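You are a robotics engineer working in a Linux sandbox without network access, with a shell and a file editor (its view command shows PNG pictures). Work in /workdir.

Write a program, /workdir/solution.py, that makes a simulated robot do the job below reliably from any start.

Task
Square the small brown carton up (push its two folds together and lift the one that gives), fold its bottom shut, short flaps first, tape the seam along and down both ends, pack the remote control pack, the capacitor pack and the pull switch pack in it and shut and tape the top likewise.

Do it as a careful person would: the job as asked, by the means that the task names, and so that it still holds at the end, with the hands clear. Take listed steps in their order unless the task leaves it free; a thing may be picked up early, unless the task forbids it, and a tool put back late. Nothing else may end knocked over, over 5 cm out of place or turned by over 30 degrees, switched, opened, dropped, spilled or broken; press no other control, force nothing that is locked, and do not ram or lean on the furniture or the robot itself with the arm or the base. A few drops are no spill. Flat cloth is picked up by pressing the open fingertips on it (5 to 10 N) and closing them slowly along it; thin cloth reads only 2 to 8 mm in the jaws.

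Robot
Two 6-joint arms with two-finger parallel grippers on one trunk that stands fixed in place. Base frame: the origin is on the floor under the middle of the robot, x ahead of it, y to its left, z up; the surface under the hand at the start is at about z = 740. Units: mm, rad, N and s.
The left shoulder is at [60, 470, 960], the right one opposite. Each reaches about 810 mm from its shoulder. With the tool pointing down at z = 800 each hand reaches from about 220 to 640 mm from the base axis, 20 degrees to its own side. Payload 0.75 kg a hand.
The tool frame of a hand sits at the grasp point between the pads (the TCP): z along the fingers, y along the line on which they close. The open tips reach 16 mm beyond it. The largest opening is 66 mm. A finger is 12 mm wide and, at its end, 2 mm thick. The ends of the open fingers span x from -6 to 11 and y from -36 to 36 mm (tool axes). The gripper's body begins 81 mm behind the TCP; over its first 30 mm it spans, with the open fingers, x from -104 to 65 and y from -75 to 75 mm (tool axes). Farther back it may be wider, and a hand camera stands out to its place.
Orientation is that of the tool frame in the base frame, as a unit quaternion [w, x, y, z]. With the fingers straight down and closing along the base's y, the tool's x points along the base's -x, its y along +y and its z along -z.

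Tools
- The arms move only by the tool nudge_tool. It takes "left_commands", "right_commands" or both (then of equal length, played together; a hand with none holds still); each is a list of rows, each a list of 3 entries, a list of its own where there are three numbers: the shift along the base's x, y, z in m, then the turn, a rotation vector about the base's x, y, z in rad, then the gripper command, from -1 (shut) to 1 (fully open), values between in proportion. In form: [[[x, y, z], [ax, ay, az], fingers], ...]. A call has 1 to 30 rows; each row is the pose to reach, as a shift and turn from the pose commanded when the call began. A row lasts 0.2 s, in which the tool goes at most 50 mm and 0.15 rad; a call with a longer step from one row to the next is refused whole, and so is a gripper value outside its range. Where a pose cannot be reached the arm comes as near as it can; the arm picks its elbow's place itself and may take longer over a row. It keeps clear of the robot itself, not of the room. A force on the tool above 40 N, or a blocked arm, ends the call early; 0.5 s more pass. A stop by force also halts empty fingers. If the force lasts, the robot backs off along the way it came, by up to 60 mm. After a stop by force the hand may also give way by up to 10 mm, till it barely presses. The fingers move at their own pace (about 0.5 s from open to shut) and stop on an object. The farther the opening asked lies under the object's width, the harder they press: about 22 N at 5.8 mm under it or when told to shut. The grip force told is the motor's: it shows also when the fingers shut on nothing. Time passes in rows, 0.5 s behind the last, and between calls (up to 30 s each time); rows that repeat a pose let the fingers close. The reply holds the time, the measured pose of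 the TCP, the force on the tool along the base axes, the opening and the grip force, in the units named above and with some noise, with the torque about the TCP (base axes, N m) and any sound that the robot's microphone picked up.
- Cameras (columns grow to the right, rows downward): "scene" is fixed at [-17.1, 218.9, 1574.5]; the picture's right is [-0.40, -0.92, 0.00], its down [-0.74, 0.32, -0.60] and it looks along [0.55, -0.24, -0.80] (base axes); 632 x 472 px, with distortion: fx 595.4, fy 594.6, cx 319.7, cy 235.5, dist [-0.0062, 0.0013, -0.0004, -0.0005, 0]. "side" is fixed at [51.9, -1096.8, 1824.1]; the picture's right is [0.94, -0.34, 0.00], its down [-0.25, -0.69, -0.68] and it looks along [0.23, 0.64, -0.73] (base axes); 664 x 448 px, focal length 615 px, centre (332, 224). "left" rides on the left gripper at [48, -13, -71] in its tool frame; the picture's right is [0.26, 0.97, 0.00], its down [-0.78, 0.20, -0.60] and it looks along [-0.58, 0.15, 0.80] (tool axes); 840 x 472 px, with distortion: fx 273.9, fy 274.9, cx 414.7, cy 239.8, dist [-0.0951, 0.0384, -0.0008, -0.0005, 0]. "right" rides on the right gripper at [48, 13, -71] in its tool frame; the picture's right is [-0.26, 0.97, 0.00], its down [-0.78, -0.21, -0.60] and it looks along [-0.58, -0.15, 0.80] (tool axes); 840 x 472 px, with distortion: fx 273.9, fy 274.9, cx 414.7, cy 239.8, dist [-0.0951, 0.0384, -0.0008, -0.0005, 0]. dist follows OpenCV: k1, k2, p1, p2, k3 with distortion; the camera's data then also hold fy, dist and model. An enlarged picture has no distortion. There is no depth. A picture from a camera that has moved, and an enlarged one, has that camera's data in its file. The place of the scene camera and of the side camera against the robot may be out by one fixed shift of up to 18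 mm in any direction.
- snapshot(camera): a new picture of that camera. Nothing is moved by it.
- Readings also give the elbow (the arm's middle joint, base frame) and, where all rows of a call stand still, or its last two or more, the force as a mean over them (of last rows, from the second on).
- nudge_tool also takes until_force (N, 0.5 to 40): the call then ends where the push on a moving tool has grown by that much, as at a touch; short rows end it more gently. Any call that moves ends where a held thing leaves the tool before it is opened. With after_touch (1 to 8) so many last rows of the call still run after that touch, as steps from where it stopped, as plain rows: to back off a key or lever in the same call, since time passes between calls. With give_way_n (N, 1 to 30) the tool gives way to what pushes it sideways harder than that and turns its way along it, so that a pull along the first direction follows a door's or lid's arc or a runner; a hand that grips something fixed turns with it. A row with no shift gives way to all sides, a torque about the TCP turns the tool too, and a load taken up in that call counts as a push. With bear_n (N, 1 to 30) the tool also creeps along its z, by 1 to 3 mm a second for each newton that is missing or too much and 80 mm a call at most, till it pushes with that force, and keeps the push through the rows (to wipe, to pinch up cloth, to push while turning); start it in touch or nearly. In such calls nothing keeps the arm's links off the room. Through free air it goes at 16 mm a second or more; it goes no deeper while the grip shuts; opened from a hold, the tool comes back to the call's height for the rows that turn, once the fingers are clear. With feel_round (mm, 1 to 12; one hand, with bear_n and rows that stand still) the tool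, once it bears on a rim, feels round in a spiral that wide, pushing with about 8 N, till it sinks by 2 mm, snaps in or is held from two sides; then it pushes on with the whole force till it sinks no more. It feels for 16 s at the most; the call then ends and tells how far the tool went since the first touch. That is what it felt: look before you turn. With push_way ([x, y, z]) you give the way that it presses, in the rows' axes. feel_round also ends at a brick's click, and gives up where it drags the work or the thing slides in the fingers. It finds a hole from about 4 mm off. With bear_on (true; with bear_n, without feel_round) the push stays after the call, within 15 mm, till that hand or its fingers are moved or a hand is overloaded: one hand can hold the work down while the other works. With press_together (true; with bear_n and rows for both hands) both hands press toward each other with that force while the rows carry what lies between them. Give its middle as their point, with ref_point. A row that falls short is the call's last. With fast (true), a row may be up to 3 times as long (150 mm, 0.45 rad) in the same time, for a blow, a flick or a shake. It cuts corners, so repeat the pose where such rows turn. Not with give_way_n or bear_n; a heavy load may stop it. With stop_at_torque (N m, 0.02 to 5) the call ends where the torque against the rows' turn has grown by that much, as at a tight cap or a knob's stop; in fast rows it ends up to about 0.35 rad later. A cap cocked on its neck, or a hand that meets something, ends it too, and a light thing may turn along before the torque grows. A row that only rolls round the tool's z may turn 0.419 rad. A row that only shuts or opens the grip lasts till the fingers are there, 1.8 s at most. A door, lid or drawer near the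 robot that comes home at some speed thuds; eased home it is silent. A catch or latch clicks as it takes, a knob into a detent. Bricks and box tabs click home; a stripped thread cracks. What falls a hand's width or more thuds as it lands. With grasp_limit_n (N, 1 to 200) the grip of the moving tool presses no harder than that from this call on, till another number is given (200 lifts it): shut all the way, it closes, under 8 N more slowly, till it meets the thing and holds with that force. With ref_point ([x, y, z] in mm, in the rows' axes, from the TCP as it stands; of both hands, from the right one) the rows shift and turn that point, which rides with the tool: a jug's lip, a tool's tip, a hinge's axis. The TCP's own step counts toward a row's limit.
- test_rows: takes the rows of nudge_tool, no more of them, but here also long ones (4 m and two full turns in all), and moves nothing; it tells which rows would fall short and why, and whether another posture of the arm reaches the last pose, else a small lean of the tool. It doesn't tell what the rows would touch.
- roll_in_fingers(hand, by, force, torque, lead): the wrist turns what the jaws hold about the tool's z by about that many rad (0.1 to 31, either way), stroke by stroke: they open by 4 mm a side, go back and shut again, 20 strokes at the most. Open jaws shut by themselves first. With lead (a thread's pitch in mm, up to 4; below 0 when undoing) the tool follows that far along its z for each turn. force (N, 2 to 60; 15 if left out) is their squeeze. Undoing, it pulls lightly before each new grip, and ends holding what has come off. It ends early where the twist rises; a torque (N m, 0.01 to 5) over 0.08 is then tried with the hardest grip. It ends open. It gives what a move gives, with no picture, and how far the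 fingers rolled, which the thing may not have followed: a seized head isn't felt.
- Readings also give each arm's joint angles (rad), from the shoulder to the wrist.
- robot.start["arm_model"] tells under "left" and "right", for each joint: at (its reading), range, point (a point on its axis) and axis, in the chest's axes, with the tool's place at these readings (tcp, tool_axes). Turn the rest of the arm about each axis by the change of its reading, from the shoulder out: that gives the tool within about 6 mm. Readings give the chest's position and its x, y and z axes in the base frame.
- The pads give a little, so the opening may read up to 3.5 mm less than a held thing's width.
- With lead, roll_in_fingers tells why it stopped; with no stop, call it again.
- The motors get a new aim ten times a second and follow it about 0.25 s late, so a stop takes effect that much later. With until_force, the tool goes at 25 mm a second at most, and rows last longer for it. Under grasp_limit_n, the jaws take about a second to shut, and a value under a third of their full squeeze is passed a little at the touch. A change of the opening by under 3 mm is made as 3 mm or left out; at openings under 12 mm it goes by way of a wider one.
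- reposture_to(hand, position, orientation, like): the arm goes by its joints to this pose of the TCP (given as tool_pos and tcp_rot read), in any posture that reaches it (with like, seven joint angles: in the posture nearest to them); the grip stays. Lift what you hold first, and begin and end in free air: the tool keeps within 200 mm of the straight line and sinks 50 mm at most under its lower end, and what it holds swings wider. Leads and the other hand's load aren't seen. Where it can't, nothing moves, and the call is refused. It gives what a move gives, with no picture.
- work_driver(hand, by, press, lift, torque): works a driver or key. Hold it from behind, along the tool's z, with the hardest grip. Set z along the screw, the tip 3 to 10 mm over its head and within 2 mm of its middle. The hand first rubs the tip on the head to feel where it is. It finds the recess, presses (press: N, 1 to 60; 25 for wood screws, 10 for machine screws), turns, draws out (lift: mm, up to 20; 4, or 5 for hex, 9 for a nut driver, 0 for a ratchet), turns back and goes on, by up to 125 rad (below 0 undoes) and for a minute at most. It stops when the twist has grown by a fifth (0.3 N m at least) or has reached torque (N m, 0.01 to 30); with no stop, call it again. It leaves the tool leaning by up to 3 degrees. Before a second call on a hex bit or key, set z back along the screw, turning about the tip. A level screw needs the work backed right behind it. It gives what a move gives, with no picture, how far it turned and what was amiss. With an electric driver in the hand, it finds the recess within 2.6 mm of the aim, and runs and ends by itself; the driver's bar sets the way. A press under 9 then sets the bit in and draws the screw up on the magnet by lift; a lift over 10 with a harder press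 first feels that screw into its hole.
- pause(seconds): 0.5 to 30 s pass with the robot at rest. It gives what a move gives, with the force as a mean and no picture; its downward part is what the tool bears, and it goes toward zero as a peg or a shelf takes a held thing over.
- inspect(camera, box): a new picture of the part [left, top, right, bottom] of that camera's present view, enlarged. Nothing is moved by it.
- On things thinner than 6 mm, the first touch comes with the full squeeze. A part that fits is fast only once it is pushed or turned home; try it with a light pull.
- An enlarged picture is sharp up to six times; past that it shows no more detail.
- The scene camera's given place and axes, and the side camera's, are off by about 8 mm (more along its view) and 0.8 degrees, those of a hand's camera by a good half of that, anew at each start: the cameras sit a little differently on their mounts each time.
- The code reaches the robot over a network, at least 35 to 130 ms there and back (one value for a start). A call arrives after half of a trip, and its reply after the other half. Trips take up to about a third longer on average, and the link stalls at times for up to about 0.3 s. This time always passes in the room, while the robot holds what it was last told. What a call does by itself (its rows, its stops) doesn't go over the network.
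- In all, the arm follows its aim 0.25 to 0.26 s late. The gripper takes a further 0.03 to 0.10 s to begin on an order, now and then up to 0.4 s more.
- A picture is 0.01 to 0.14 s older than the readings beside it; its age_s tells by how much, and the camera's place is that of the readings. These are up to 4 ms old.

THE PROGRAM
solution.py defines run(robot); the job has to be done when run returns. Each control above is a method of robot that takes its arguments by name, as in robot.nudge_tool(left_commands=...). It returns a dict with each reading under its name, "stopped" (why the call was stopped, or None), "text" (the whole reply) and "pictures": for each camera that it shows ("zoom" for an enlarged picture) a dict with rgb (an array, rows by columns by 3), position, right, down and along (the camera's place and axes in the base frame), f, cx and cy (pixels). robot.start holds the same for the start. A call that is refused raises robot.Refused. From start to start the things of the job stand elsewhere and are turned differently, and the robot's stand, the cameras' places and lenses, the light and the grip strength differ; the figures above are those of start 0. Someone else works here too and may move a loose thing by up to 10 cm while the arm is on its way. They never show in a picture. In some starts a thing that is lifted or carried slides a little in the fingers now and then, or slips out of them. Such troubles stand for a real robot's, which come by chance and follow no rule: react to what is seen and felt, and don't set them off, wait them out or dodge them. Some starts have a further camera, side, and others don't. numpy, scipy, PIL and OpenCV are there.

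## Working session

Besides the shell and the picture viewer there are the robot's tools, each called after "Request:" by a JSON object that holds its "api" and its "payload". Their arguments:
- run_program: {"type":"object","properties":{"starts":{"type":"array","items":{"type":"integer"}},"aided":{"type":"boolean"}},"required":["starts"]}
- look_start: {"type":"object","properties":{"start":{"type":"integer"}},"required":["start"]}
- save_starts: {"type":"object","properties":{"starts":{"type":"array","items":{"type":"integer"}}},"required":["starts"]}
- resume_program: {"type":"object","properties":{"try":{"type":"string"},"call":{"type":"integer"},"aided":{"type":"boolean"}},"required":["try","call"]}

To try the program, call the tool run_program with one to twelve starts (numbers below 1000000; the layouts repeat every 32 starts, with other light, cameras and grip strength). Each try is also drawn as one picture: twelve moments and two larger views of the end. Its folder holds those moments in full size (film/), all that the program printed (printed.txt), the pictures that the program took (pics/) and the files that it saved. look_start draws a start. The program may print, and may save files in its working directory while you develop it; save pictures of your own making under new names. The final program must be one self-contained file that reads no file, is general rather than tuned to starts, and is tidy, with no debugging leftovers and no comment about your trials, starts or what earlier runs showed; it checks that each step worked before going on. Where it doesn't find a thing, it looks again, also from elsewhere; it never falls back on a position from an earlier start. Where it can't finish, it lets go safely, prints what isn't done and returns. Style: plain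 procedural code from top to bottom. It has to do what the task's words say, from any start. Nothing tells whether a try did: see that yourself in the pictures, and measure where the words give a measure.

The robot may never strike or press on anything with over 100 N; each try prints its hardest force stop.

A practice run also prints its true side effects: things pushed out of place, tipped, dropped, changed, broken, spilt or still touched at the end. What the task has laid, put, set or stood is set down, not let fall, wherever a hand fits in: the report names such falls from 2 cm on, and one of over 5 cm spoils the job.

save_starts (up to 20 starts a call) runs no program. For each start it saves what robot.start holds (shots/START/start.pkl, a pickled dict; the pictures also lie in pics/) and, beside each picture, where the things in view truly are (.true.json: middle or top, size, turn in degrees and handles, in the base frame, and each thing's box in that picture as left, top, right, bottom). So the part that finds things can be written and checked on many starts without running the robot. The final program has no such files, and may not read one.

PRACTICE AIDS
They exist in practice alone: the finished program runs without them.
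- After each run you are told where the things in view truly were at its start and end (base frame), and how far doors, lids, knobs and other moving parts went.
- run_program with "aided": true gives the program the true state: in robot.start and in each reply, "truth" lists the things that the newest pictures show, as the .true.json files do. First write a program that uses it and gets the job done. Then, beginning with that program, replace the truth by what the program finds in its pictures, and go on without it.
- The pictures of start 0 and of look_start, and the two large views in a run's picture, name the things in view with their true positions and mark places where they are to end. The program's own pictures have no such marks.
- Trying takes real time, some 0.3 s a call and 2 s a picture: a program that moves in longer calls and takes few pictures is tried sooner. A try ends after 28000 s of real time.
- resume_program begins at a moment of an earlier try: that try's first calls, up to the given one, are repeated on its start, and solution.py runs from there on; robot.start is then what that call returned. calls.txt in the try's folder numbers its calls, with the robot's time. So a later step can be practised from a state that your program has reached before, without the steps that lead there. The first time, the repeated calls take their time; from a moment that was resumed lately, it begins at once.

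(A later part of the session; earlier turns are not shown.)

Request:
{"api": "run_program", "payload": {"starts": [183,184,192,193,194,195,196,197,198,199,203,205]}}

```text
start 183: the program ran to its end; ended at 1060 s after 548 calls; force stops 0; side effects: none; picture: runs/125_start183/film.png
truly, at the start (base frame, mm): small brown carton middle [420.0, 36.0, 742.0], turned -103.0 degrees; remote control pack middle [575.0, -155.0, 755.0], turned -91.0 degrees; small brown carton inside top [377.0, 46.0, 818.0], turned -103.0 degrees; capacitor pack middle [573.0, -318.0, 759.0], turned -89.0 degrees; pull switch pack middle [469.0, -361.0, 757.0], turned -107.0 degrees; small brown carton right top flap middle [460.0, -164.0, 744.0], turned to -0.0 degrees (shut 90.0, open 0.0); small brown carton right wall middle [377.0, -145.0, 744.0], turned to 2.0 degrees (shut 90.0, open 0.0); small brown carton back top flap middle [472.0, -131.0, 751.0], turned to 0.0 degrees (shut 90.0, open 0.0); small brown carton back wall middle [386.0, -110.0, 751.0], turned to 178.0 degrees (shut 90.0, open 0.0); small brown carton left bottom flap middle [346.0, 89.0, 748.0], turned to 0.0 degrees (shut 90.0, open 0.0); small brown carton front bottom flap middle [334.0, 56.0, 742.0], turned to 0.0 degrees (shut 90.0, open 0.0); small brown carton back bottom flap middle [299.0, -90.0, 751.0], turned to 0.0 degrees (shut 90.0, open 0.0); small brown carton left wall middle [429.0, 70.0, 748.0], turned to 2.0 degrees (shut 90.0, open 0.0); red tape gun middle [435.0, 243.0, 769.0], turned -2.0 degrees; small brown carton left top flap middle [511.0, 50.0, 748.0], turned to 0.0 degrees (shut 90.0, open 0.0); small brown carton front top flap middle [507.0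, 15.0, 742.0], turned to 0.0 degrees (shut 90.0, open 0.0)
truly, at the end (base frame, mm): small brown carton middle [395.0, -62.0, 792.0], turned -142.0 degrees; remote control pack middle [387.0, -14.0, 762.0], turned -144.0 degrees; small brown carton inside top [347.0, -2.0, 748.0], turned -142.0 degrees; capacitor pack middle [371.0, 58.0, 766.0], turned -140.0 degrees; pull switch pack middle [298.0, 7.0, 764.0], turned -139.0 degrees; red tape gun middle [432.0, 244.0, 769.0], turned -2.0 degrees; small brown carton right top flap middle [288.0, -48.0, 839.0], turned to 90.0 degrees (shut 90.0, open 0.0); small brown carton front top flap middle [371.0, -32.0, 843.0], turned to 90.3 degrees (shut 90.0, open 0.0); small brown carton left top flap middle [404.0, 43.0, 839.0], turned to 90.0 degrees (shut 90.0, open 0.0); small brown carton right wall middle [258.0, -72.0, 792.0], turned to 88.9 degrees (shut 90.0, open 0.0); small brown carton back top flap middle [321.0, 27.0, 843.0], turned to 90.3 degrees (shut 90.0, open 0.0); small brown carton back wall middle [297.0, 57.0, 792.0], turned to 91.1 degrees (shut 90.0, open 0.0); small brown carton left wall middle [434.0, 67.0, 792.0], turned to 88.9 degrees (shut 90.0, open 0.0); small brown carton front bottom flap middle [371.0, -32.0, 742.0], turned to 90.0 degrees (shut 90.0, open 0.0); small brown carton left bottom flap middle [404.0, 43.0, 745.0], turned to 89.7 degrees (shut 90.0, open 0.0); teal t-shirt middle [430.0, 630.0, 762.0], its own corners (two of the hem, then the upper outer ends) [[379.0, 607.0, 743.0], [434.0, 636.0, 742.0], [462.0, 568.0, 741.0], [386.0, 745.0, 741.0]], the middle of its top edge [475.0, 665.0, 742.0], 22% lying open
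truly, parts that move: small brown carton right top flap turns from 90 (shut) to 0 (open) degrees: -0 at the start, -5.7 to 138.8 on the way, 90 at the end; small brown carton right wall turns from 90 (shut) to 0 (open) degrees: 2 at the start, 2 to 135 on the way, 88.9 at the end; small brown carton back top flap turns from 90 (shut) to 0 (open) degrees: 0 at the start, -130.6 to 90.4 on the way, 90.3 at the end; small brown carton back wall turns from 90 (shut) to 0 (open) degrees: 178 at the start, 45 to 178 on the way, 91.1 at the end; small brown carton left bottom flap turns from 90 (shut) to 0 (open) degrees: 0 at the start, -1 to 140.8 on the way, 89.7 at the end; small brown carton front bottom flap turns from 90 (shut) to 0 (open) degrees: 0 at the start, 0 to 90.4 on the way, 90 at the end; small brown carton back bottom flap turns from 90 (shut) to 0 (open) degrees: 0 at the start, 0 to 90.4 on the way, 90 at the end; small brown carton left wall turns from 90 (shut) to 0 (open) degrees: 2 at the start, 2 to 135 on the way, 88.9 at the end

start 184: the program ran to its end; ended at 926 s after 465 calls; force stops 0; side effects: none; picture: runs/125_start184/film.png
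truly, at the start (base frame, mm): small brown carton middle [378.0, 115.0, 742.0], turned -90.0 degrees; remote control pack middle [573.0, -40.0, 755.0], turned -91.0 degrees; small brown carton inside top [333.0, 115.0, 818.0], turned -90.0 degrees; capacitor pack middle [573.0, -215.0, 759.0], turned -88.0 degrees; pull switch pack middle [483.0, -225.0, 757.0], turned -91.0 degrees; small brown carton right bottom flap middle [293.0, -70.0, 744.0], turned to -0.0 degrees (shut 90.0, open 0.0); small brown carton right wall middle [378.0, -70.0, 744.0], turned to 2.0 degrees (shut 90.0, open 0.0); small brown carton back bottom flap middle [289.0, -35.0, 751.0], turned to 0.0 degrees (shut 90.0, open 0.0); small brown carton back wall middle [378.0, -35.0, 751.0], turned to 178.0 degrees (shut 90.0, open 0.0); small brown carton right top flap middle [463.0, -70.0, 744.0], turned to -0.0 degrees (shut 90.0, open 0.0); small brown carton back top flap middle [467.0, -35.0, 751.0], turned to 0.0 degrees (shut 90.0, open 0.0); small brown carton left bottom flap middle [293.0, 150.0, 748.0], turned to 0.0 degrees (shut 90.0, open 0.0); small brown carton front bottom flap middle [289.0, 115.0, 742.0], turned to 0.0 degrees (shut 90.0, open 0.0); small brown carton left wall middle [378.0, 150.0, 748.0], turned to 2.0 degrees (shut 90.0, open 0.0); small brown carton left top flap middle [463.0, 150.0, 748.0], turned to 0.0 degrees (shut 90.0, open 0.0); small brown carton front top flap middle [467.0, 115.0, 742.0], turned to 0.0 degrees (shut 90.0, open 0.0)
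truly, at the end (base frame, mm): small brown carton middle [400.0, -58.0, 792.0], turned -139.0 degrees; remote control pack middle [389.0, -7.0, 762.0], turned -144.0 degrees; small brown carton inside top [350.0, 1.0, 748.0], turned -139.0 degrees; capacitor pack middle [374.0, 65.0, 766.0], turned -138.0 degrees; pull switch pack middle [298.0, 7.0, 764.0], turned -141.0 degrees; red tape gun middle [410.0, 354.0, 769.0], turned 11.0 degrees; small brown carton right top flap middle [293.0, -48.0, 839.0], turned to 90.0 degrees (shut 90.0, open 0.0); small brown carton left top flap middle [406.0, 48.0, 839.0], turned to 90.0 degrees (shut 90.0, open 0.0); small brown carton back top flap middle [324.0, 29.0, 843.0], turned to 90.3 degrees (shut 90.0, open 0.0); small brown carton front top flap middle [375.0, -29.0, 843.0], turned to 90.3 degrees (shut 90.0, open 0.0); small brown carton right wall middle [264.0, -73.0, 792.0], turned to 89.2 degrees (shut 90.0, open 0.0); small brown carton back wall middle [299.0, 58.0, 792.0], turned to 90.8 degrees (shut 90.0, open 0.0); small brown carton left wall middle [434.0, 73.0, 792.0], turned to 89.2 degrees (shut 90.0, open 0.0); small brown carton right bottom flap middle [293.0, -48.0, 745.0], turned to 89.7 degrees (shut 90.0, open 0.0); small brown carton left bottom flap middle [406.0, 48.0, 745.0], turned to 89.7 degrees (shut 90.0, open 0.0); small brown carton back bottom flap middle [324.0, 29.0, 742.0], turned to 90.0 degrees (shut 90.0, open 0.0)
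truly, parts that move: small brown carton right bottom flap turns from 90 (shut) to 0 (open) degrees: -0 at the start, -1.8 to 141 on the way, 89.7 at the end; small brown carton right wall turns from 90 (shut) to 0 (open) degrees: 2 at the start, 2 to 135 on the way, 89.2 at the end; small brown carton back bottom flap turns from 90 (shut) to 0 (open) degrees: 0 at the start, 0 to 90.4 on the way, 90 at the end; small brown carton back wall turns from 90 (shut) to 0 (open) degrees: 178 at the start, 45 to 178 on the way, 90.8 at the end; small brown carton right top flap turns from 90 (shut) to 0 (open) degrees: -0 at the start, -4.7 to 138.7 on the way, 90 at the end; small brown carton back top flap turns from 90 (shut) to 0 (open) degrees: 0 at the start, -129.4 to 90.4 on the way, 90.3 at the end; small brown carton left bottom flap turns from 90 (shut) to 0 (open) degrees: 0 at the start, -2 to 141.3 on the way, 89.7 at the end; small brown carton front bottom flap turns from 90 (shut) to 0 (open) degrees: 0 at the start, 0 to 90.4 on the way, 90 at the end

start 192: the program ran to its end; ended at 874 s after 453 calls; force stops 0; side effects: none; picture: runs/125_start192/film.png
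truly, at the start (base frame, mm): small brown carton middle [415.0, 64.0, 742.0], turned -75.0 degrees; remote control pack middle [645.0, -128.0, 755.0], turned -82.0 degrees; small brown carton inside top [372.0, 52.0, 818.0], turned -75.0 degrees; capacitor pack middle [635.0, -303.0, 759.0], turned -115.0 degrees; pull switch pack middle [533.0, -262.0, 757.0], turned -92.0 degrees; small brown carton back bottom flap middle [368.0, -104.0, 751.0], turned to 0.0 degrees (shut 90.0, open 0.0); small brown carton right wall middle [463.0, -115.0, 744.0], turned to 2.0 degrees (shut 90.0, open 0.0); small brown carton back wall middle [453.0, -81.0, 751.0], turned to 178.0 degrees (shut 90.0, open 0.0); small brown carton back top flap middle [539.0, -58.0, 751.0], turned to 0.0 degrees (shut 90.0, open 0.0); small brown carton left bottom flap middle [323.0, 76.0, 748.0], turned to 0.0 degrees (shut 90.0, open 0.0); small brown carton left wall middle [406.0, 98.0, 748.0], turned to 2.0 degrees (shut 90.0, open 0.0); small brown carton front bottom flap middle [329.0, 41.0, 742.0], turned to 0.0 degrees (shut 90.0, open 0.0); small brown carton left top flap middle [488.0, 120.0, 748.0], turned to 0.0 degrees (shut 90.0, open 0.0); small brown carton front top flap middle [500.0, 87.0, 742.0], turned to 0.0 degrees (shut 90.0, open 0.0); red tape gun middle [422.0, 311.0, 769.0], turned 9.0 degrees
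truly, at the end (base frame, mm): small brown carton middle [407.0, -51.0, 792.0], turned -136.0 degrees; remote control pack middle [394.0, -2.0, 762.0], turned -135.0 degrees; small brown carton inside top [353.0, 3.0, 748.0], turned -136.0 degrees; capacitor pack middle [368.0, 66.0, 766.0], turned -133.0 degrees; pull switch pack middle [303.0, 9.0, 764.0], turned -136.0 degrees; red tape gun middle [421.0, 310.0, 769.0], turned 9.0 degrees; small brown carton right top flap middle [299.0, -49.0, 839.0], turned to 90.0 degrees (shut 90.0, open 0.0); small brown carton left top flap middle [405.0, 53.0, 839.0], turned to 90.0 degrees (shut 90.0, open 0.0); small brown carton right wall middle [272.0, -76.0, 792.0], turned to 88.7 degrees (shut 90.0, open 0.0); small brown carton front top flap middle [380.0, -24.0, 843.0], turned to 90.3 degrees (shut 90.0, open 0.0); small brown carton back top flap middle [324.0, 29.0, 843.0], turned to 90.3 degrees (shut 90.0, open 0.0); small brown carton left wall middle [432.0, 81.0, 792.0], turned to 88.7 degrees (shut 90.0, open 0.0); small brown carton back wall middle [297.0, 56.0, 792.0], turned to 91.3 degrees (shut 90.0, open 0.0); small brown carton left bottom flap middle [405.0, 53.0, 745.0], turned to 89.7 degrees (shut 90.0, open 0.0); small brown carton front bottom flap middle [380.0, -24.0, 742.0], turned to 90.0 degrees (shut 90.0, open 0.0); small brown carton back bottom flap middle [324.0, 29.0, 742.0], turned to 90.0 degrees (shut 90.0, open 0.0)
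truly, parts that move: small brown carton back bottom flap turns from 90 (shut) to 0 (open) degrees: 0 at the start, -1.5 to 90.3 on the way, 90 at the end; small brown carton right wall turns from 90 (shut) to 0 (open) degrees: 2 at the start, 2 to 135 on the way, 88.7 at the end; small brown carton back wall turns from 90 (shut) to 0 (open) degrees: 178 at the start, 45 to 178 on the way, 91.3 at the end; small brown carton back top flap turns from 90 (shut) to 0 (open) degrees: 0 at the start, -127.7 to 90.4 on the way, 90.3 at the end; small brown carton left bottom flap turns from 90 (shut) to 0 (open) degrees: 0 at the start, 0 to 141.2 on the way, 89.7 at the end; small brown carton left wall turns from 90 (shut) to 0 (open) degrees: 2 at the start, 2 to 135 on the way, 88.7 at the end; small brown carton front bottom flap turns from 90 (shut) to 0 (open) degrees: 0 at the start, -1.5 to 90.3 on the way, 90 at the end; small brown carton left top flap turns from 90 (shut) to 0 (open) degrees: 0 at the start, -2.3 to 134.4 on the way, 90 at the end

start 193: the program ran to its end; ended at 986 s after 515 calls; force stops 0; side effects: none; picture: runs/125_start193/film.png
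truly, at the start (base frame, mm): small brown carton middle [330.0, 6.0, 742.0], turned -69.0 degrees; remote control pack middle [558.0, -69.0, 755.0], turned -88.0 degrees; small brown carton inside top [288.0, -11.0, 818.0], turned -69.0 degrees; capacitor pack middle [568.0, -230.0, 759.0], turned -74.0 degrees; pull switch pack middle [455.0, -309.0, 757.0], turned -99.0 degrees; small brown carton left top flap middle [396.0, 69.0, 748.0], turned to 0.0 degrees (shut 90.0, open 0.0); small brown carton left wall middle [317.0, 38.0, 748.0], turned to 2.0 degrees (shut 90.0, open 0.0); small brown carton front top flap middle [412.0, 38.0, 742.0], turned to 0.0 degrees (shut 90.0, open 0.0); small brown carton left bottom flap middle [238.0, 7.0, 748.0], turned to 0.0 degrees (shut 90.0, open 0.0); small brown carton front bottom flap middle [247.0, -27.0, 742.0], turned to 0.0 degrees (shut 90.0, open 0.0); small brown carton back bottom flap middle [302.0, -166.0, 751.0], turned to 0.0 degrees (shut 90.0, open 0.0); small brown carton right bottom flap middle [318.0, -198.0, 744.0], turned to -0.0 degrees (shut 90.0, open 0.0); small brown carton back wall middle [385.0, -134.0, 751.0], turned to 178.0 degrees (shut 90.0, open 0.0); red tape gun middle [406.0, 301.0, 769.0], turned 13.0 degrees; small brown carton right wall middle [397.0, -167.0, 744.0], turned to 2.0 degrees (shut 90.0, open 0.0); small brown carton back top flap middle [467.0, -101.0, 751.0], turned to 0.0 degrees (shut 90.0, open 0.0)
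truly, at the end (base frame, mm): small brown carton middle [407.0, -57.0, 792.0], turned -138.0 degrees; remote control pack middle [395.0, -8.0, 762.0], turned -139.0 degrees; small brown carton inside top [355.0, 0.0, 748.0], turned -138.0 degrees; capacitor pack middle [377.0, 66.0, 766.0], turned -138.0 degrees; pull switch pack middle [300.0, 2.0, 764.0], turned -138.0 degrees; red tape gun middle [404.0, 302.0, 769.0], turned 14.0 degrees; small brown carton right top flap middle [299.0, -50.0, 839.0], turned to 90.0 degrees (shut 90.0, open 0.0); small brown carton left top flap middle [409.0, 48.0, 839.0], turned to 90.0 degrees (shut 90.0, open 0.0); small brown carton right wall middle [271.0, -76.0, 792.0], turned to 88.8 degrees (shut 90.0, open 0.0); small brown carton back top flap middle [327.0, 27.0, 843.0], turned to 90.3 degrees (shut 90.0, open 0.0); small brown carton front top flap middle [381.0, -28.0, 843.0], turned to 90.3 degrees (shut 90.0, open 0.0); small brown carton left wall middle [436.0, 75.0, 792.0], turned to 88.8 degrees (shut 90.0, open 0.0); small brown carton back wall middle [301.0, 55.0, 792.0], turned to 91.2 degrees (shut 90.0, open 0.0); small brown carton right bottom flap middle [299.0, -50.0, 745.0], turned to 89.7 degrees (shut 90.0, open 0.0); small brown carton left bottom flap middle [409.0, 48.0, 745.0], turned to 89.7 degrees (shut 90.0, open 0.0); small brown carton back bottom flap middle [327.0, 27.0, 742.0], turned to 90.0 degrees (shut 90.0, open 0.0)
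truly, parts that move: small brown carton left top flap turns from 90 (shut) to 0 (open) degrees: 0 at the start, -2.3 to 134.4 on the way, 90 at the end; small brown carton left wall turns from 90 (shut) to 0 (open) degrees: 2 at the start, 2 to 135 on the way, 88.8 at the end; small brown carton front top flap turns from 90 (shut) to 0 (open) degrees: 0 at the start, -134.6 to 90.3 on the way, 90.3 at the end; small brown carton left bottom flap turns from 90 (shut) to 0 (open) degrees: 0 at the start, 0 to 141.5 on the way, 89.7 at the end; small brown carton front bottom flap turns from 90 (shut) to 0 (open) degrees: 0 at the start, 0 to 90.4 on the way, 90 at the end; small brown carton back bottom flap turns from 90 (shut) to 0 (open) degrees: 0 at the start, 0 to 90.3 on the way, 90 at the end; small brown carton right bottom flap turns from 90 (shut) to 0 (open) degrees: -0 at the start, -3.2 to 141.2 on the way, 89.7 at the end; small brown carton back wall turns from 90 (shut) to 0 (open) degrees: 178 at the start, 45 to 178 on the way, 91.2 at the end
While trying to tape the seam: an arm was stopped: stopped in row 8 (left hand): the held thing left the tool; the commanded pose is now the measured one

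start 194: the program ran to its end; ended at 916 s after 485 calls; force stops 0; side effects: none; picture: runs/125_start194/film.png
truly, at the start (base frame, mm): small brown carton middle [393.0, 30.0, 742.0], turned -92.0 degrees; remote control pack middle [560.0, -170.0, 755.0], turned -112.0 degrees; small brown carton inside top [349.0, 31.0, 818.0], turned -92.0 degrees; capacitor pack middle [584.0, -300.0, 759.0], turned -99.0 degrees; pull switch pack middle [496.0, -300.0, 757.0], turned -83.0 degrees; small brown carton left bottom flap middle [310.0, 68.0, 748.0], turned to 0.0 degrees (shut 90.0, open 0.0); small brown carton front bottom flap middle [304.0, 33.0, 742.0], turned to 0.0 degrees (shut 90.0, open 0.0); small brown carton left wall middle [395.0, 65.0, 748.0], turned to 2.0 degrees (shut 90.0, open 0.0); small brown carton back bottom flap middle [298.0, -116.0, 751.0], turned to 0.0 degrees (shut 90.0, open 0.0); small brown carton back wall middle [387.0, -120.0, 751.0], turned to 178.0 degrees (shut 90.0, open 0.0); small brown carton back top flap middle [475.0, -124.0, 751.0], turned to 0.0 degrees (shut 90.0, open 0.0); small brown carton left top flap middle [479.0, 61.0, 748.0], turned to 0.0 degrees (shut 90.0, open 0.0); red tape gun middle [404.0, 278.0, 769.0], turned 25.0 degrees; small brown carton front top flap middle [482.0, 26.0, 742.0], turned to 0.0 degrees (shut 90.0, open 0.0)
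truly, at the end (base frame, mm): small brown carton middle [408.0, -59.0, 792.0], turned -136.0 degrees; remote control pack middle [398.0, -12.0, 762.0], turned -137.0 degrees; small brown carton inside top [356.0, -4.0, 748.0], turned -136.0 degrees; capacitor pack middle [376.0, 60.0, 766.0], turned -136.0 degrees; pull switch pack middle [308.0, 1.0, 764.0], turned -134.0 degrees; red tape gun middle [403.0, 276.0, 769.0], turned 24.0 degrees; small brown carton right top flap middle [301.0, -55.0, 839.0], turned to 90.0 degrees (shut 90.0, open 0.0); small brown carton right wall middle [274.0, -81.0, 792.0], turned to 89.1 degrees (shut 90.0, open 0.0); small brown carton front top flap middle [382.0, -32.0, 843.0], turned to 90.3 degrees (shut 90.0, open 0.0); small brown carton left top flap middle [408.0, 46.0, 839.0], turned to 90.0 degrees (shut 90.0, open 0.0); small brown carton back top flap middle [327.0, 23.0, 843.0], turned to 90.3 degrees (shut 90.0, open 0.0); small brown carton left wall middle [436.0, 73.0, 792.0], turned to 89.1 degrees (shut 90.0, open 0.0); small brown carton back wall middle [301.0, 51.0, 792.0], turned to 90.9 degrees (shut 90.0, open 0.0); small brown carton left bottom flap middle [408.0, 46.0, 745.0], turned to 89.7 degrees (shut 90.0, open 0.0); small brown carton front bottom flap middle [382.0, -32.0, 742.0], turned to 90.0 degrees (shut 90.0, open 0.0); teal t-shirt middle [429.0, 630.0, 762.0], its own corners (two of the hem, then the upper outer ends) [[379.0, 607.0, 743.0], [434.0, 636.0, 742.0], [462.0, 568.0, 741.0], [386.0, 745.0, 741.0]], the middle of its top edge [475.0, 665.0, 742.0], 22% lying open
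truly, parts that move: small brown carton left bottom flap turns from 90 (shut) to 0 (open) degrees: 0 at the start, -2.4 to 141 on the way, 89.7 at the end; small brown carton front bottom flap turns from 90 (shut) to 0 (open) degrees: 0 at the start, 0 to 90.4 on the way, 90 at the end; small brown carton left wall turns from 90 (shut) to 0 (open) degrees: 2 at the start, 2 to 135 on the way, 89.1 at the end; small brown carton back bottom flap turns from 90 (shut) to 0 (open) degrees: 0 at the start, 0 to 90.4 on the way, 90 at the end; small brown carton back wall turns from 90 (shut) to 0 (open) degrees: 178 at the start, 45 to 178 on the way, 90.9 at the end; small brown carton back top flap turns from 90 (shut) to 0 (open) degrees: 0 at the start, -129.9 to 90.4 on the way, 90.3 at the end; small brown carton left top flap turns from 90 (shut) to 0 (open) degrees: 0 at the start, -4 to 134.4 on the way, 90 at the end; small brown carton front top flap turns from 90 (shut) to 0 (open) degrees: 0 at the start, -132.5 to 90.3 on the way, 90.3 at the end

start 195: the program ran to its end; ended at 891 s after 471 calls; force stops 0; side effects: none; picture: runs/125_start195/film.png
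truly, at the start (base frame, mm): small brown carton middle [393.0, 56.0, 742.0], turned -94.0 degrees; remote control pack middle [608.0, -100.0, 755.0], turned -98.0 degrees; small brown carton inside top [348.0, 59.0, 818.0], turned -94.0 degrees; capacitor pack middle [630.0, -277.0, 759.0], turned -101.0 degrees; pull switch pack middle [512.0, -262.0, 757.0], turned -91.0 degrees; small brown carton left wall middle [395.0, 91.0, 748.0], turned to 2.0 degrees (shut 90.0, open 0.0); small brown carton left bottom flap middle [310.0, 97.0, 748.0], turned to 0.0 degrees (shut 90.0, open 0.0); small brown carton left top flap middle [480.0, 85.0, 748.0], turned to 0.0 degrees (shut 90.0, open 0.0); small brown carton front bottom flap middle [304.0, 62.0, 742.0], turned to 0.0 degrees (shut 90.0, open 0.0); small brown carton front top flap middle [481.0, 50.0, 742.0], turned to 0.0 degrees (shut 90.0, open 0.0); red tape gun middle [453.0, 317.0, 769.0], turned -1.0 degrees; small brown carton back bottom flap middle [294.0, -88.0, 751.0], turned to 0.0 degrees (shut 90.0, open 0.0); small brown carton back wall middle [382.0, -94.0, 751.0], turned to 178.0 degrees (shut 90.0, open 0.0); small brown carton back top flap middle [471.0, -100.0, 751.0], turned to 0.0 degrees (shut 90.0, open 0.0); small brown carton right top flap middle [465.0, -135.0, 744.0], turned to -0.0 degrees (shut 90.0, open 0.0); carton leaflet middle [792.0, -17.0, 873.0], turned -95.0 degrees
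truly, at the end (base frame, mm): small brown carton middle [412.0, -55.0, 792.0], turned -136.0 degrees; remote control pack middle [399.0, -11.0, 762.0], turned -139.0 degrees; small brown carton inside top [359.0, 0.0, 748.0], turned -136.0 degrees; capacitor pack middle [375.0, 60.0, 766.0], turned -135.0 degrees; pull switch pack middle [308.0, 1.0, 764.0], turned -136.0 degrees; red tape gun middle [448.0, 317.0, 769.0], turned 0.0 degrees; small brown carton right top flap middle [305.0, -51.0, 839.0], turned to 90.2 degrees (shut 90.0, open 0.0); small brown carton left top flap middle [412.0, 50.0, 839.0], turned to 90.0 degrees (shut 90.0, open 0.0); small brown carton back top flap middle [331.0, 26.0, 843.0], turned to 90.3 degrees (shut 90.0, open 0.0); small brown carton right wall middle [278.0, -78.0, 792.0], turned to 88.9 degrees (shut 90.0, open 0.0); small brown carton left wall middle [439.0, 77.0, 792.0], turned to 88.9 degrees (shut 90.0, open 0.0); small brown carton front top flap middle [386.0, -28.0, 843.0], turned to 90.3 degrees (shut 90.0, open 0.0); small brown carton back wall middle [304.0, 54.0, 792.0], turned to 91.1 degrees (shut 90.0, open 0.0); small brown carton left bottom flap middle [412.0, 50.0, 745.0], turned to 89.7 degrees (shut 90.0, open 0.0); small brown carton back bottom flap middle [331.0, 26.0, 742.0], turned to 90.0 degrees (shut 90.0, open 0.0); small brown carton front bottom flap middle [386.0, -28.0, 742.0], turned to 90.0 degrees (shut 90.0, open 0.0)
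truly, parts that move: small brown carton left wall turns from 90 (shut) to 0 (open) degrees: 2 at the start, 2 to 135 on the way, 88.9 at the end; small brown carton left bottom flap turns from 90 (shut) to 0 (open) degrees: 0 at the start, -1 to 141.1 on the way, 89.7 at the end; small brown carton left top flap turns from 90 (shut) to 0 (open) degrees: 0 at the start, -2.8 to 134.4 on the way, 90 at the end; small brown carton front bottom flap turns from 90 (shut) to 0 (open) degrees: 0 at the start, 0 to 90.4 on the way, 90 at the end; small brown carton front top flap turns from 90 (shut) to 0 (open) degrees: 0 at the start, -136.6 to 90.4 on the way, 90.3 at the end; small brown carton back bottom flap turns from 90 (shut) to 0 (open) degrees: 0 at the start, 0 to 90.4 on the way, 90 at the end; small brown carton back wall turns from 90 (shut) to 0 (open) degrees: 178 at the start, 45 to 178 on the way, 91.1 at the end; small brown carton back top flap turns from 90 (shut) to 0 (open) degrees: 0 at the start, -129 to 90.5 on the way, 90.3 at the end

start 196: the program ran to its end; ended at 912 s after 488 calls; force stops 0; side effects: none; picture: runs/125_start196/film.png
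truly, at the start (base frame, mm): remote control pack middle [602.0, -57.0, 755.0], turned -100.0 degrees; small brown carton inside top [368.0, 72.0, 818.0], turned -87.0 degrees; capacitor pack middle [609.0, -261.0, 759.0], turned -67.0 degrees; pull switch pack middle [466.0, -301.0, 757.0], turned -80.0 degrees; small brown carton right bottom flap middle [338.0, -115.0, 744.0], turned to -0.0 degrees (shut 90.0, open 0.0); small brown carton right wall middle [423.0, -111.0, 744.0], turned to 2.0 degrees (shut 90.0, open 0.0); small brown carton back bottom flap middle [332.0, -81.0, 751.0], turned to 0.0 degrees (shut 90.0, open 0.0); small brown carton back wall middle [421.0, -76.0, 751.0], turned to 178.0 degrees (shut 90.0, open 0.0); small brown carton left bottom flap middle [326.0, 104.0, 748.0], turned to 0.0 degrees (shut 90.0, open 0.0); small brown carton left wall middle [411.0, 109.0, 748.0], turned to 2.0 degrees (shut 90.0, open 0.0); small brown carton front bottom flap middle [324.0, 69.0, 742.0], turned to 0.0 degrees (shut 90.0, open 0.0); small brown carton right top flap middle [508.0, -106.0, 744.0], turned to -0.0 degrees (shut 90.0, open 0.0); small brown carton back top flap middle [510.0, -71.0, 751.0], turned to 0.0 degrees (shut 90.0, open 0.0); red tape gun middle [409.0, 312.0, 769.0], turned 16.0 degrees; small brown carton left top flap middle [496.0, 114.0, 748.0], turned to 0.0 degrees (shut 90.0, open 0.0); small brown carton front top flap middle [501.0, 79.0, 742.0], turned to 0.0 degrees (shut 90.0, open 0.0)
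truly, at the end (base frame, mm): small brown carton middle [399.0, -53.0, 792.0], turned -142.0 degrees; remote control pack middle [390.0, -6.0, 762.0], turned -145.0 degrees; small brown carton inside top [352.0, 8.0, 748.0], turned -142.0 degrees; capacitor pack middle [373.0, 64.0, 766.0], turned -141.0 degrees; pull switch pack middle [303.0, 16.0, 764.0], turned -143.0 degrees; red tape gun middle [405.0, 311.0, 769.0], turned 16.0 degrees; small brown carton left top flap middle [409.0, 52.0, 839.0], turned to 90.0 degrees (shut 90.0, open 0.0); small brown carton back top flap middle [326.0, 37.0, 843.0], turned to 90.3 degrees (shut 90.0, open 0.0); small brown carton back wall middle [303.0, 67.0, 792.0], turned to 90.9 degrees (shut 90.0, open 0.0); small brown carton right top flap middle [292.0, -38.0, 839.0], turned to 90.0 degrees (shut 90.0, open 0.0); small brown carton left wall middle [439.0, 76.0, 792.0], turned to 89.1 degrees (shut 90.0, open 0.0); small brown carton front top flap middle [375.0, -23.0, 843.0], turned to 90.3 degrees (shut 90.0, open 0.0); small brown carton right wall middle [262.0, -62.0, 792.0], turned to 89.1 degrees (shut 90.0, open 0.0); small brown carton left bottom flap middle [409.0, 52.0, 745.0], turned to 89.7 degrees (shut 90.0, open 0.0); small brown carton back bottom flap middle [326.0, 37.0, 742.0], turned to 90.0 degrees (shut 90.0, open 0.0); small brown carton right bottom flap middle [292.0, -38.0, 745.0], turned to 89.7 degrees (shut 90.0, open 0.0)
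truly, parts that move: small brown carton right bottom flap turns from 90 (shut) to 0 (open) degrees: -0 at the start, -5.3 to 141.1 on the way, 89.7 at the end; small brown carton right wall turns from 90 (shut) to 0 (open) degrees: 2 at the start, 2 to 135 on the way, 89.1 at the end; small brown carton back bottom flap turns from 90 (shut) to 0 (open) degrees: 0 at the start, -1.5 to 90.4 on the way, 90 at the end; small brown carton back wall turns from 90 (shut) to 0 (open) degrees: 178 at the start, 45 to 178 on the way, 90.9 at the end; small brown carton left bottom flap turns from 90 (shut) to 0 (open) degrees: 0 at the start, 0 to 141.1 on the way, 89.7 at the end; small brown carton left wall turns from 90 (shut) to 0 (open) degrees: 2 at the start, 2 to 135 on the way, 89.1 at the end; small brown carton front bottom flap turns from 90 (shut) to 0 (open) degrees: 0 at the start, -1.5 to 90.4 on the way, 90 at the end; small brown carton right top flap turns from 90 (shut) to 0 (open) degrees: -0 at the start, -4.9 to 138.7 on the way, 90 at the end

start 197: the program ran to its end; ended at 942 s after 485 calls; force stops 0; side effects: none; picture: runs/125_start197/film.png
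truly, at the start (base frame, mm): small brown carton middle [325.0, 88.0, 742.0], turned -89.0 degrees; remote control pack middle [506.0, -50.0, 755.0], turned -89.0 degrees; small brown carton inside top [281.0, 87.0, 818.0], turned -89.0 degrees; capacitor pack middle [541.0, -272.0, 759.0], turned -97.0 degrees; pull switch pack middle [445.0, -271.0, 757.0], turned -91.0 degrees; small brown carton left wall middle [325.0, 123.0, 748.0], turned to 2.0 degrees (shut 90.0, open 0.0); small brown carton left top flap middle [410.0, 124.0, 748.0], turned to 0.0 degrees (shut 90.0, open 0.0); small brown carton left bottom flap middle [240.0, 122.0, 748.0], turned to 0.0 degrees (shut 90.0, open 0.0); small brown carton front top flap middle [414.0, 89.0, 742.0], turned to 0.0 degrees (shut 90.0, open 0.0); small brown carton front bottom flap middle [236.0, 86.0, 742.0], turned to 0.0 degrees (shut 90.0, open 0.0); small brown carton back wall middle [327.0, -62.0, 751.0], turned to 178.0 degrees (shut 90.0, open 0.0); small brown carton back bottom flap middle [238.0, -63.0, 751.0], turned to 0.0 degrees (shut 90.0, open 0.0); small brown carton back top flap middle [416.0, -61.0, 751.0], turned to 0.0 degrees (shut 90.0, open 0.0); red tape gun middle [336.0, 307.0, 769.0], turned 7.0 degrees
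truly, at the end (base frame, mm): small brown carton middle [393.0, -53.0, 792.0], turned -139.0 degrees; remote control pack middle [385.0, -6.0, 762.0], turned -141.0 degrees; small brown carton inside top [343.0, 5.0, 748.0], turned -139.0 degrees; capacitor pack middle [365.0, 65.0, 766.0], turned -138.0 degrees; pull switch pack middle [293.0, 10.0, 764.0], turned -138.0 degrees; red tape gun middle [337.0, 308.0, 769.0], turned 7.0 degrees; small brown carton left top flap middle [399.0, 52.0, 839.0], turned to 90.0 degrees (shut 90.0, open 0.0); small brown carton right top flap middle [286.0, -44.0, 839.0], turned to 90.0 degrees (shut 90.0, open 0.0); small brown carton back top flap middle [316.0, 33.0, 843.0], turned to 90.3 degrees (shut 90.0, open 0.0); small brown carton front top flap middle [368.0, -24.0, 843.0], turned to 90.3 degrees (shut 90.0, open 0.0); small brown carton back wall middle [291.0, 62.0, 792.0], turned to 91.0 degrees (shut 90.0, open 0.0); small brown carton left wall middle [427.0, 77.0, 792.0], turned to 89.0 degrees (shut 90.0, open 0.0); small brown carton right wall middle [258.0, -69.0, 792.0], turned to 89.0 degrees (shut 90.0, open 0.0); small brown carton left bottom flap middle [399.0, 52.0, 745.0], turned to 89.7 degrees (shut 90.0, open 0.0); blue plug middle [554.0, -508.0, 746.0], turned 179.0 degrees; small brown carton back bottom flap middle [316.0, 33.0, 742.0], turned to 90.0 degrees (shut 90.0, open 0.0)
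truly, parts that move: small brown carton left wall turns from 90 (shut) to 0 (open) degrees: 2 at the start, 2 to 135 on the way, 89 at the end; small brown carton left top flap turns from 90 (shut) to 0 (open) degrees: 0 at the start, -3.8 to 134.4 on the way, 90 at the end; small brown carton left bottom flap turns from 90 (shut) to 0 (open) degrees: 0 at the start, 0 to 140.9 on the way, 89.7 at the end; small brown carton front top flap turns from 90 (shut) to 0 (open) degrees: 0 at the start, -135.2 to 90.4 on the way, 90.3 at the end; small brown carton front bottom flap turns from 90 (shut) to 0 (open) degrees: 0 at the start, 0 to 90.4 on the way, 90 at the end; small brown carton back wall turns from 90 (shut) to 0 (open) degrees: 178 at the start, 45 to 178 on the way, 91 at the end; small brown carton back bottom flap turns from 90 (shut) to 0 (open) degrees: 0 at the start, 0 to 90.4 on the way, 90 at the end; small brown carton back top flap turns from 90 (shut) to 0 (open) degrees: 0 at the start, -130 to 90.5 on the way, 90.3 at the end

start 198: the program ran to its end; ended at 1152 s after 721 calls; force stops 0; side effects: none; picture: runs/125_start198/film.png
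truly, at the start (base frame, mm): small brown carton middle [320.0, 8.0, 742.0], turned -109.0 degrees; remote control pack middle [526.0, -18.0, 755.0], turned -98.0 degrees; small brown carton inside top [277.0, 22.0, 818.0], turned -109.0 degrees; capacitor pack middle [533.0, -184.0, 759.0], turned -85.0 degrees; pull switch pack middle [440.0, -215.0, 757.0], turned -111.0 degrees; small brown carton back top flap middle [356.0, -162.0, 751.0], turned to 0.0 degrees (shut 90.0, open 0.0); small brown carton back wall middle [272.0, -134.0, 751.0], turned to 178.0 degrees (shut 90.0, open 0.0); small brown carton right top flap middle [341.0, -194.0, 744.0], turned to -0.0 degrees (shut 90.0, open 0.0); small brown carton right wall middle [261.0, -167.0, 744.0], turned to 2.0 degrees (shut 90.0, open 0.0); small brown carton left wall middle [331.0, 42.0, 748.0], turned to 2.0 degrees (shut 90.0, open 0.0); small brown carton left bottom flap middle [250.0, 69.0, 748.0], turned to 0.0 degrees (shut 90.0, open 0.0); small brown carton back bottom flap middle [188.0, -106.0, 751.0], turned to 0.0 degrees (shut 90.0, open 0.0); small brown carton front bottom flap middle [235.0, 37.0, 742.0], turned to 0.0 degrees (shut 90.0, open 0.0); small brown carton left top flap middle [411.0, 15.0, 748.0], turned to 0.0 degrees (shut 90.0, open 0.0); small brown carton front top flap middle [404.0, -20.0, 742.0], turned to 0.0 degrees (shut 90.0, open 0.0); red tape gun middle [356.0, 355.0, 769.0], turned 2.0 degrees
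truly, at the end (base frame, mm): small brown carton middle [411.0, 11.0, 792.0], turned -91.0 degrees; remote control pack middle [368.0, 34.0, 762.0], turned -96.0 degrees; small brown carton inside top [334.0, 13.0, 748.0], turned -91.0 degrees; capacitor pack middle [551.0, -174.0, 759.0], turned -84.0 degrees; pull switch pack middle [441.0, -217.0, 757.0], turned -112.0 degrees; small brown carton left top flap middle [337.0, 125.0, 877.0], turned to -1.2 degrees (shut 90.0, open 0.0); red tape gun middle [353.0, 355.0, 769.0], turned 2.0 degrees; small brown carton right top flap middle [332.0, -100.0, 877.0], turned to -1.1 degrees (shut 90.0, open 0.0); small brown carton left wall middle [337.0, 125.0, 792.0], turned to 89.7 degrees (shut 90.0, open 0.0); small brown carton right wall middle [332.0, -99.0, 792.0], turned to 89.7 degrees (shut 90.0, open 0.0); small brown carton left bottom flap middle [336.0, 86.0, 746.0], turned to 89.9 degrees (shut 90.0, open 0.0); small brown carton back top flap middle [220.0, 15.0, 852.0], turned to -77.2 degrees (shut 90.0, open 0.0); small brown carton front top flap middle [449.0, 11.0, 850.0], turned to -79.0 degrees (shut 90.0, open 0.0); small brown carton right bottom flap middle [333.0, -61.0, 746.0], turned to 89.9 degrees (shut 90.0, open 0.0); blue plug middle [554.0, -458.0, 746.0], turned 179.0 degrees; small brown carton back wall middle [257.0, 14.0, 792.0], turned to 90.3 degrees (shut 90.0, open 0.0)
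truly, parts that move: small brown carton back top flap turns from 90 (shut) to 0 (open) degrees: 0 at the start, -130.8 to 4.4 on the way, -77.2 at the end; small brown carton back wall turns from 90 (shut) to 0 (open) degrees: 178 at the start, 45 to 178 on the way, 90.3 at the end; small brown carton right top flap turns from 90 (shut) to 0 (open) degrees: -0 at the start, -4.8 to 0.5 on the way, -1.1 at the end; small brown carton right wall turns from 90 (shut) to 0 (open) degrees: 2 at the start, 2 to 135 on the way, 89.7 at the end; small brown carton left wall turns from 90 (shut) to 0 (open) degrees: 2 at the start, 2 to 135 on the way, 89.7 at the end; small brown carton left bottom flap turns from 90 (shut) to 0 (open) degrees: 0 at the start, -1.2 to 140.8 on the way, 89.9 at the end; small brown carton back bottom flap turns from 90 (shut) to 0 (open) degrees: 0 at the start, 0 to 90.4 on the way, 90.2 at the end; small brown carton front bottom flap turns from 90 (shut) to 0 (open) degrees: 0 at the start, 0 to 90.4 on the way, 90.2 at the end
While trying to pack the capacitor pack: the fingers missed the capacitor pack
While trying to pack the capacitor pack: the capacitor pack is not to be seen
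While trying to pack the capacitor pack: the capacitor pack is not to be seen
While trying to pack the capacitor pack: the capacitor pack is not to be seen
While trying to pack the capacitor pack: the capacitor pack is not to be seen
While trying to pack the capacitor pack: the capacitor pack is not to be seen
While trying to pack the capacitor pack: the capacitor pack is not to be seen
While trying to pack the capacitor pack: the capacitor pack is not to be seen
While trying to pack the capacitor pack: the fingers came down on the capacitor pack
Stopped: could not pack the capacitor pack. Not done: pack the three packs, shut and tape its top.

start 199: the program ran to its end; ended at 1006 s after 531 calls; force stops 0; side effects: none; picture: runs/125_start199/film.png
truly, at the start (base frame, mm): small brown carton middle [332.0, 122.0, 742.0], turned -79.0 degrees; remote control pack middle [564.0, 16.0, 755.0], turned -88.0 degrees; small brown carton inside top [288.0, 114.0, 818.0], turned -79.0 degrees; capacitor pack middle [598.0, -169.0, 759.0], turned -100.0 degrees; pull switch pack middle [490.0, -164.0, 757.0], turned -102.0 degrees; small brown carton left top flap middle [409.0, 172.0, 748.0], turned to 0.0 degrees (shut 90.0, open 0.0); small brown carton left wall middle [326.0, 157.0, 748.0], turned to 2.0 degrees (shut 90.0, open 0.0); small brown carton front top flap middle [419.0, 138.0, 742.0], turned to 0.0 degrees (shut 90.0, open 0.0); small brown carton left bottom flap middle [242.0, 141.0, 748.0], turned to 0.0 degrees (shut 90.0, open 0.0); small brown carton front bottom flap middle [245.0, 106.0, 742.0], turned to 0.0 degrees (shut 90.0, open 0.0); small brown carton back top flap middle [447.0, -9.0, 751.0], turned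 to 0.0 degrees (shut 90.0, open 0.0); small brown carton back wall middle [360.0, -25.0, 751.0], turned to 178.0 degrees (shut 90.0, open 0.0); red tape gun middle [432.0, 411.0, 769.0], turned 17.0 degrees; small brown carton back bottom flap middle [272.0, -41.0, 751.0], turned to 0.0 degrees (shut 90.0, open 0.0); small brown carton right top flap middle [450.0, -44.0, 744.0], turned to -0.0 degrees (shut 90.0, open 0.0); small brown carton right wall middle [366.0, -60.0, 744.0], turned to 2.0 degrees (shut 90.0, open 0.0)
truly, at the end (base frame, mm): small brown carton middle [404.0, -50.0, 792.0], turned -136.0 degrees; remote control pack middle [350.0, -35.0, 762.0], turned -140.0 degrees; small brown carton inside top [350.0, 6.0, 748.0], turned -136.0 degrees; capacitor pack middle [365.0, 65.0, 766.0], turned -135.0 degrees; pull switch pack middle [300.0, 10.0, 764.0], turned -137.0 degrees; red tape gun middle [426.0, 408.0, 769.0], turned 17.0 degrees; small brown carton right top flap middle [296.0, -45.0, 839.0], turned to 90.0 degrees (shut 90.0, open 0.0); small brown carton right wall middle [269.0, -72.0, 792.0], turned to 89.1 degrees (shut 90.0, open 0.0); small brown carton left top flap middle [403.0, 56.0, 839.0], turned to 90.0 degrees (shut 90.0, open 0.0); small brown carton front top flap middle [377.0, -22.0, 843.0], turned to 90.3 degrees (shut 90.0, open 0.0); small brown carton back top flap middle [322.0, 32.0, 843.0], turned to 90.3 degrees (shut 90.0, open 0.0); small brown carton left wall middle [430.0, 83.0, 792.0], turned to 89.1 degrees (shut 90.0, open 0.0); small brown carton back wall middle [296.0, 60.0, 792.0], turned to 90.9 degrees (shut 90.0, open 0.0); blue plug middle [604.0, -408.0, 746.0], turned 179.0 degrees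; small brown carton left bottom flap middle [403.0, 56.0, 745.0], turned to 89.7 degrees (shut 90.0, open 0.0); small brown carton front bottom flap middle [377.0, -22.0, 742.0], turned to 90.0 degrees (shut 90.0, open 0.0)
truly, parts that move: small brown carton left top flap turns from 90 (shut) to 0 (open) degrees: 0 at the start, -4.8 to 134.3 on the way, 90 at the end; small brown carton left wall turns from 90 (shut) to 0 (open) degrees: 2 at the start, 2 to 135 on the way, 89.1 at the end; small brown carton front top flap turns from 90 (shut) to 0 (open) degrees: 0 at the start, -135.6 to 90.3 on the way, 90.3 at the end; small brown carton left bottom flap turns from 90 (shut) to 0 (open) degrees: 0 at the start, -0.1 to 141.2 on the way, 89.7 at the end; small brown carton front bottom flap turns from 90 (shut) to 0 (open) degrees: 0 at the start, 0 to 90.4 on the way, 90 at the end; small brown carton back top flap turns from 90 (shut) to 0 (open) degrees: 0 at the start, -129.1 to 90.3 on the way, 90.3 at the end; small brown carton back wall turns from 90 (shut) to 0 (open) degrees: 178 at the start, 45 to 178 on the way, 90.9 at the end; small brown carton back bottom flap turns from 90 (shut) to 0 (open) degrees: 0 at the start, 0 to 90.4 on the way, 90 at the end

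start 203: the program ran to its end; ended at 935 s after 487 calls; force stops 0; side effects: none; picture: runs/125_start203/film.png
truly, at the start (base frame, mm): small brown carton middle [413.0, 215.0, 742.0], turned -91.0 degrees; remote control pack middle [607.0, 70.0, 755.0], turned -99.0 degrees; small brown carton inside top [369.0, 216.0, 818.0], turned -91.0 degrees; capacitor pack middle [608.0, -130.0, 759.0], turned -96.0 degrees; pull switch pack middle [509.0, -156.0, 757.0], turned -96.0 degrees; small brown carton left bottom flap middle [329.0, 252.0, 748.0], turned to 0.0 degrees (shut 90.0, open 0.0); small brown carton left wall middle [414.0, 250.0, 748.0], turned to 2.0 degrees (shut 90.0, open 0.0); small brown carton front bottom flap middle [324.0, 217.0, 742.0], turned to 0.0 degrees (shut 90.0, open 0.0); small brown carton left top flap middle [499.0, 248.0, 748.0], turned to 0.0 degrees (shut 90.0, open 0.0); small brown carton back bottom flap middle [321.0, 67.0, 751.0], turned to 0.0 degrees (shut 90.0, open 0.0); small brown carton front top flap middle [502.0, 213.0, 742.0], turned to 0.0 degrees (shut 90.0, open 0.0); small brown carton back wall middle [410.0, 65.0, 751.0], turned to 178.0 degrees (shut 90.0, open 0.0); red tape gun middle [456.0, 459.0, 769.0], turned 9.0 degrees; small brown carton back top flap middle [499.0, 63.0, 751.0], turned to 0.0 degrees (shut 90.0, open 0.0)
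truly, at the end (base frame, mm): small brown carton middle [409.0, -51.0, 792.0], turned -135.0 degrees; remote control pack middle [359.0, -40.0, 762.0], turned -131.0 degrees; small brown carton inside top [355.0, 4.0, 748.0], turned -135.0 degrees; capacitor pack middle [370.0, 65.0, 766.0], turned -125.0 degrees; pull switch pack middle [303.0, 4.0, 764.0], turned -137.0 degrees; small brown carton right top flap middle [301.0, -49.0, 839.0], turned to 90.0 degrees (shut 90.0, open 0.0); small brown carton left top flap middle [407.0, 54.0, 839.0], turned to 90.0 degrees (shut 90.0, open 0.0); red tape gun middle [453.0, 459.0, 769.0], turned 10.0 degrees; small brown carton right wall middle [274.0, -76.0, 792.0], turned to 88.8 degrees (shut 90.0, open 0.0); small brown carton back top flap middle [326.0, 29.0, 843.0], turned to 90.3 degrees (shut 90.0, open 0.0); small brown carton front top flap middle [382.0, -24.0, 843.0], turned to 90.3 degrees (shut 90.0, open 0.0); small brown carton left wall middle [434.0, 81.0, 792.0], turned to 88.8 degrees (shut 90.0, open 0.0); small brown carton back wall middle [299.0, 56.0, 792.0], turned to 91.2 degrees (shut 90.0, open 0.0); small brown carton left bottom flap middle [407.0, 54.0, 745.0], turned to 89.7 degrees (shut 90.0, open 0.0); small brown carton back bottom flap middle [326.0, 29.0, 742.0], turned to 90.0 degrees (shut 90.0, open 0.0); small brown carton front bottom flap middle [382.0, -24.0, 742.0], turned to 90.0 degrees (shut 90.0, open 0.0)
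truly, parts that move: small brown carton left bottom flap turns from 90 (shut) to 0 (open) degrees: 0 at the start, -1.8 to 141.7 on the way, 89.7 at the end; small brown carton left wall turns from 90 (shut) to 0 (open) degrees: 2 at the start, 2 to 135 on the way, 88.8 at the end; small brown carton front bottom flap turns from 90 (shut) to 0 (open) degrees: 0 at the start, -1.5 to 90.4 on the way, 90 at the end; small brown carton left top flap turns from 90 (shut) to 0 (open) degrees: 0 at the start, -3.8 to 134.4 on the way, 90 at the end; small brown carton back bottom flap turns from 90 (shut) to 0 (open) degrees: 0 at the start, -1.4 to 90.3 on the way, 90 at the end; small brown carton front top flap turns from 90 (shut) to 0 (open) degrees: 0 at the start, -133.3 to 90.3 on the way, 90.3 at the end; small brown carton back wall turns from 90 (shut) to 0 (open) degrees: 178 at the start, 45 to 178 on the way, 91.2 at the end; small brown carton back top flap turns from 90 (shut) to 0 (open) degrees: 0 at the start, -131.8 to 90.4 on the way, 90.3 at the end

start 205: the program ran to its end; ended at 980 s after 501 calls; force stops 0; side effects: none; picture: runs/125_start205/film.png
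truly, at the start (base frame, mm): remote control pack middle [582.0, -145.0, 755.0], turned -66.0 degrees; small brown carton inside top [387.0, 47.0, 818.0], turned -107.0 degrees; capacitor pack middle [600.0, -299.0, 759.0], turned -84.0 degrees; pull switch pack middle [522.0, -299.0, 757.0], turned -90.0 degrees; small brown carton right bottom flap middle [294.0, -118.0, 744.0], turned to -0.0 degrees (shut 90.0, open 0.0); small brown carton back bottom flap middle [300.0, -83.0, 751.0], turned to 0.0 degrees (shut 90.0, open 0.0); small brown carton back wall middle [385.0, -109.0, 751.0], turned to 178.0 degrees (shut 90.0, open 0.0); small brown carton right wall middle [375.0, -143.0, 744.0], turned to 2.0 degrees (shut 90.0, open 0.0); small brown carton left bottom flap middle [359.0, 92.0, 748.0], turned to 0.0 degrees (shut 90.0, open 0.0); small brown carton front bottom flap middle [344.0, 60.0, 742.0], turned to 0.0 degrees (shut 90.0, open 0.0); small brown carton right top flap middle [456.0, -168.0, 744.0], turned to -0.0 degrees (shut 90.0, open 0.0); small brown carton back top flap middle [470.0, -136.0, 751.0], turned to 0.0 degrees (shut 90.0, open 0.0); small brown carton left wall middle [440.0, 67.0, 748.0], turned to 2.0 degrees (shut 90.0, open 0.0); red tape gun middle [418.0, 262.0, 769.0], turned 5.0 degrees; small brown carton left top flap middle [521.0, 42.0, 748.0], turned to 0.0 degrees (shut 90.0, open 0.0); small brown carton front top flap middle [514.0, 8.0, 742.0], turned to 0.0 degrees (shut 90.0, open 0.0)
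truly, at the end (base frame, mm): small brown carton middle [402.0, -61.0, 792.0], turned -139.0 degrees; remote control pack middle [388.0, -14.0, 762.0], turned -144.0 degrees; small brown carton inside top [352.0, -3.0, 748.0], turned -139.0 degrees; capacitor pack middle [373.0, 59.0, 766.0], turned -139.0 degrees; pull switch pack middle [303.0, 5.0, 764.0], turned -137.0 degrees; red tape gun middle [426.0, 258.0, 769.0], turned 6.0 degrees; small brown carton right top flap middle [295.0, -51.0, 839.0], turned to 90.1 degrees (shut 90.0, open 0.0); small brown carton left top flap middle [407.0, 44.0, 839.0], turned to 90.1 degrees (shut 90.0, open 0.0); small brown carton back top flap middle [325.0, 25.0, 843.0], turned to 90.3 degrees (shut 90.0, open 0.0); small brown carton front top flap middle [377.0, -32.0, 843.0], turned to 90.3 degrees (shut 90.0, open 0.0); small brown carton right wall middle [266.0, -76.0, 792.0], turned to 89.0 degrees (shut 90.0, open 0.0); small brown carton back wall middle [300.0, 54.0, 792.0], turned to 91.0 degrees (shut 90.0, open 0.0); small brown carton left wall middle [436.0, 69.0, 792.0], turned to 89.0 degrees (shut 90.0, open 0.0); small brown carton right bottom flap middle [295.0, -51.0, 745.0], turned to 89.7 degrees (shut 90.0, open 0.0); small brown carton left bottom flap middle [407.0, 44.0, 745.0], turned to 89.7 degrees (shut 90.0, open 0.0); small brown carton back bottom flap middle [325.0, 25.0, 742.0], turned to 90.0 degrees (shut 90.0, open 0.0)
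truly, parts that move: small brown carton right bottom flap turns from 90 (shut) to 0 (open) degrees: -0 at the start, -4 to 140.8 on the way, 89.7 at the end; small brown carton back bottom flap turns from 90 (shut) to 0 (open) degrees: 0 at the start, 0 to 90.4 on the way, 90 at the end; small brown carton back wall turns from 90 (shut) to 0 (open) degrees: 178 at the start, 45 to 178 on the way, 91 at the end; small brown carton right wall turns from 90 (shut) to 0 (open) degrees: 2 at the start, 2 to 135 on the way, 89 at the end; small brown carton left bottom flap turns from 90 (shut) to 0 (open) degrees: 0 at the start, -1.1 to 141 on the way, 89.7 at the end; small brown carton front bottom flap turns from 90 (shut) to 0 (open) degrees: 0 at the start, 0 to 90.4 on the way, 90 at the end; small brown carton right top flap turns from 90 (shut) to 0 (open) degrees: -0 at the start, -5.8 to 138.8 on the way, 90.1 at the end; small brown carton back top flap turns from 90 (shut) to 0 (open) degrees: 0 at the start, -130 to 90.5 on the way, 90.3 at the end
While trying to tape the seam: an arm was stopped: stopped in row 12 (left hand): the held thing left the tool; the commanded pose is now the measured one
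```

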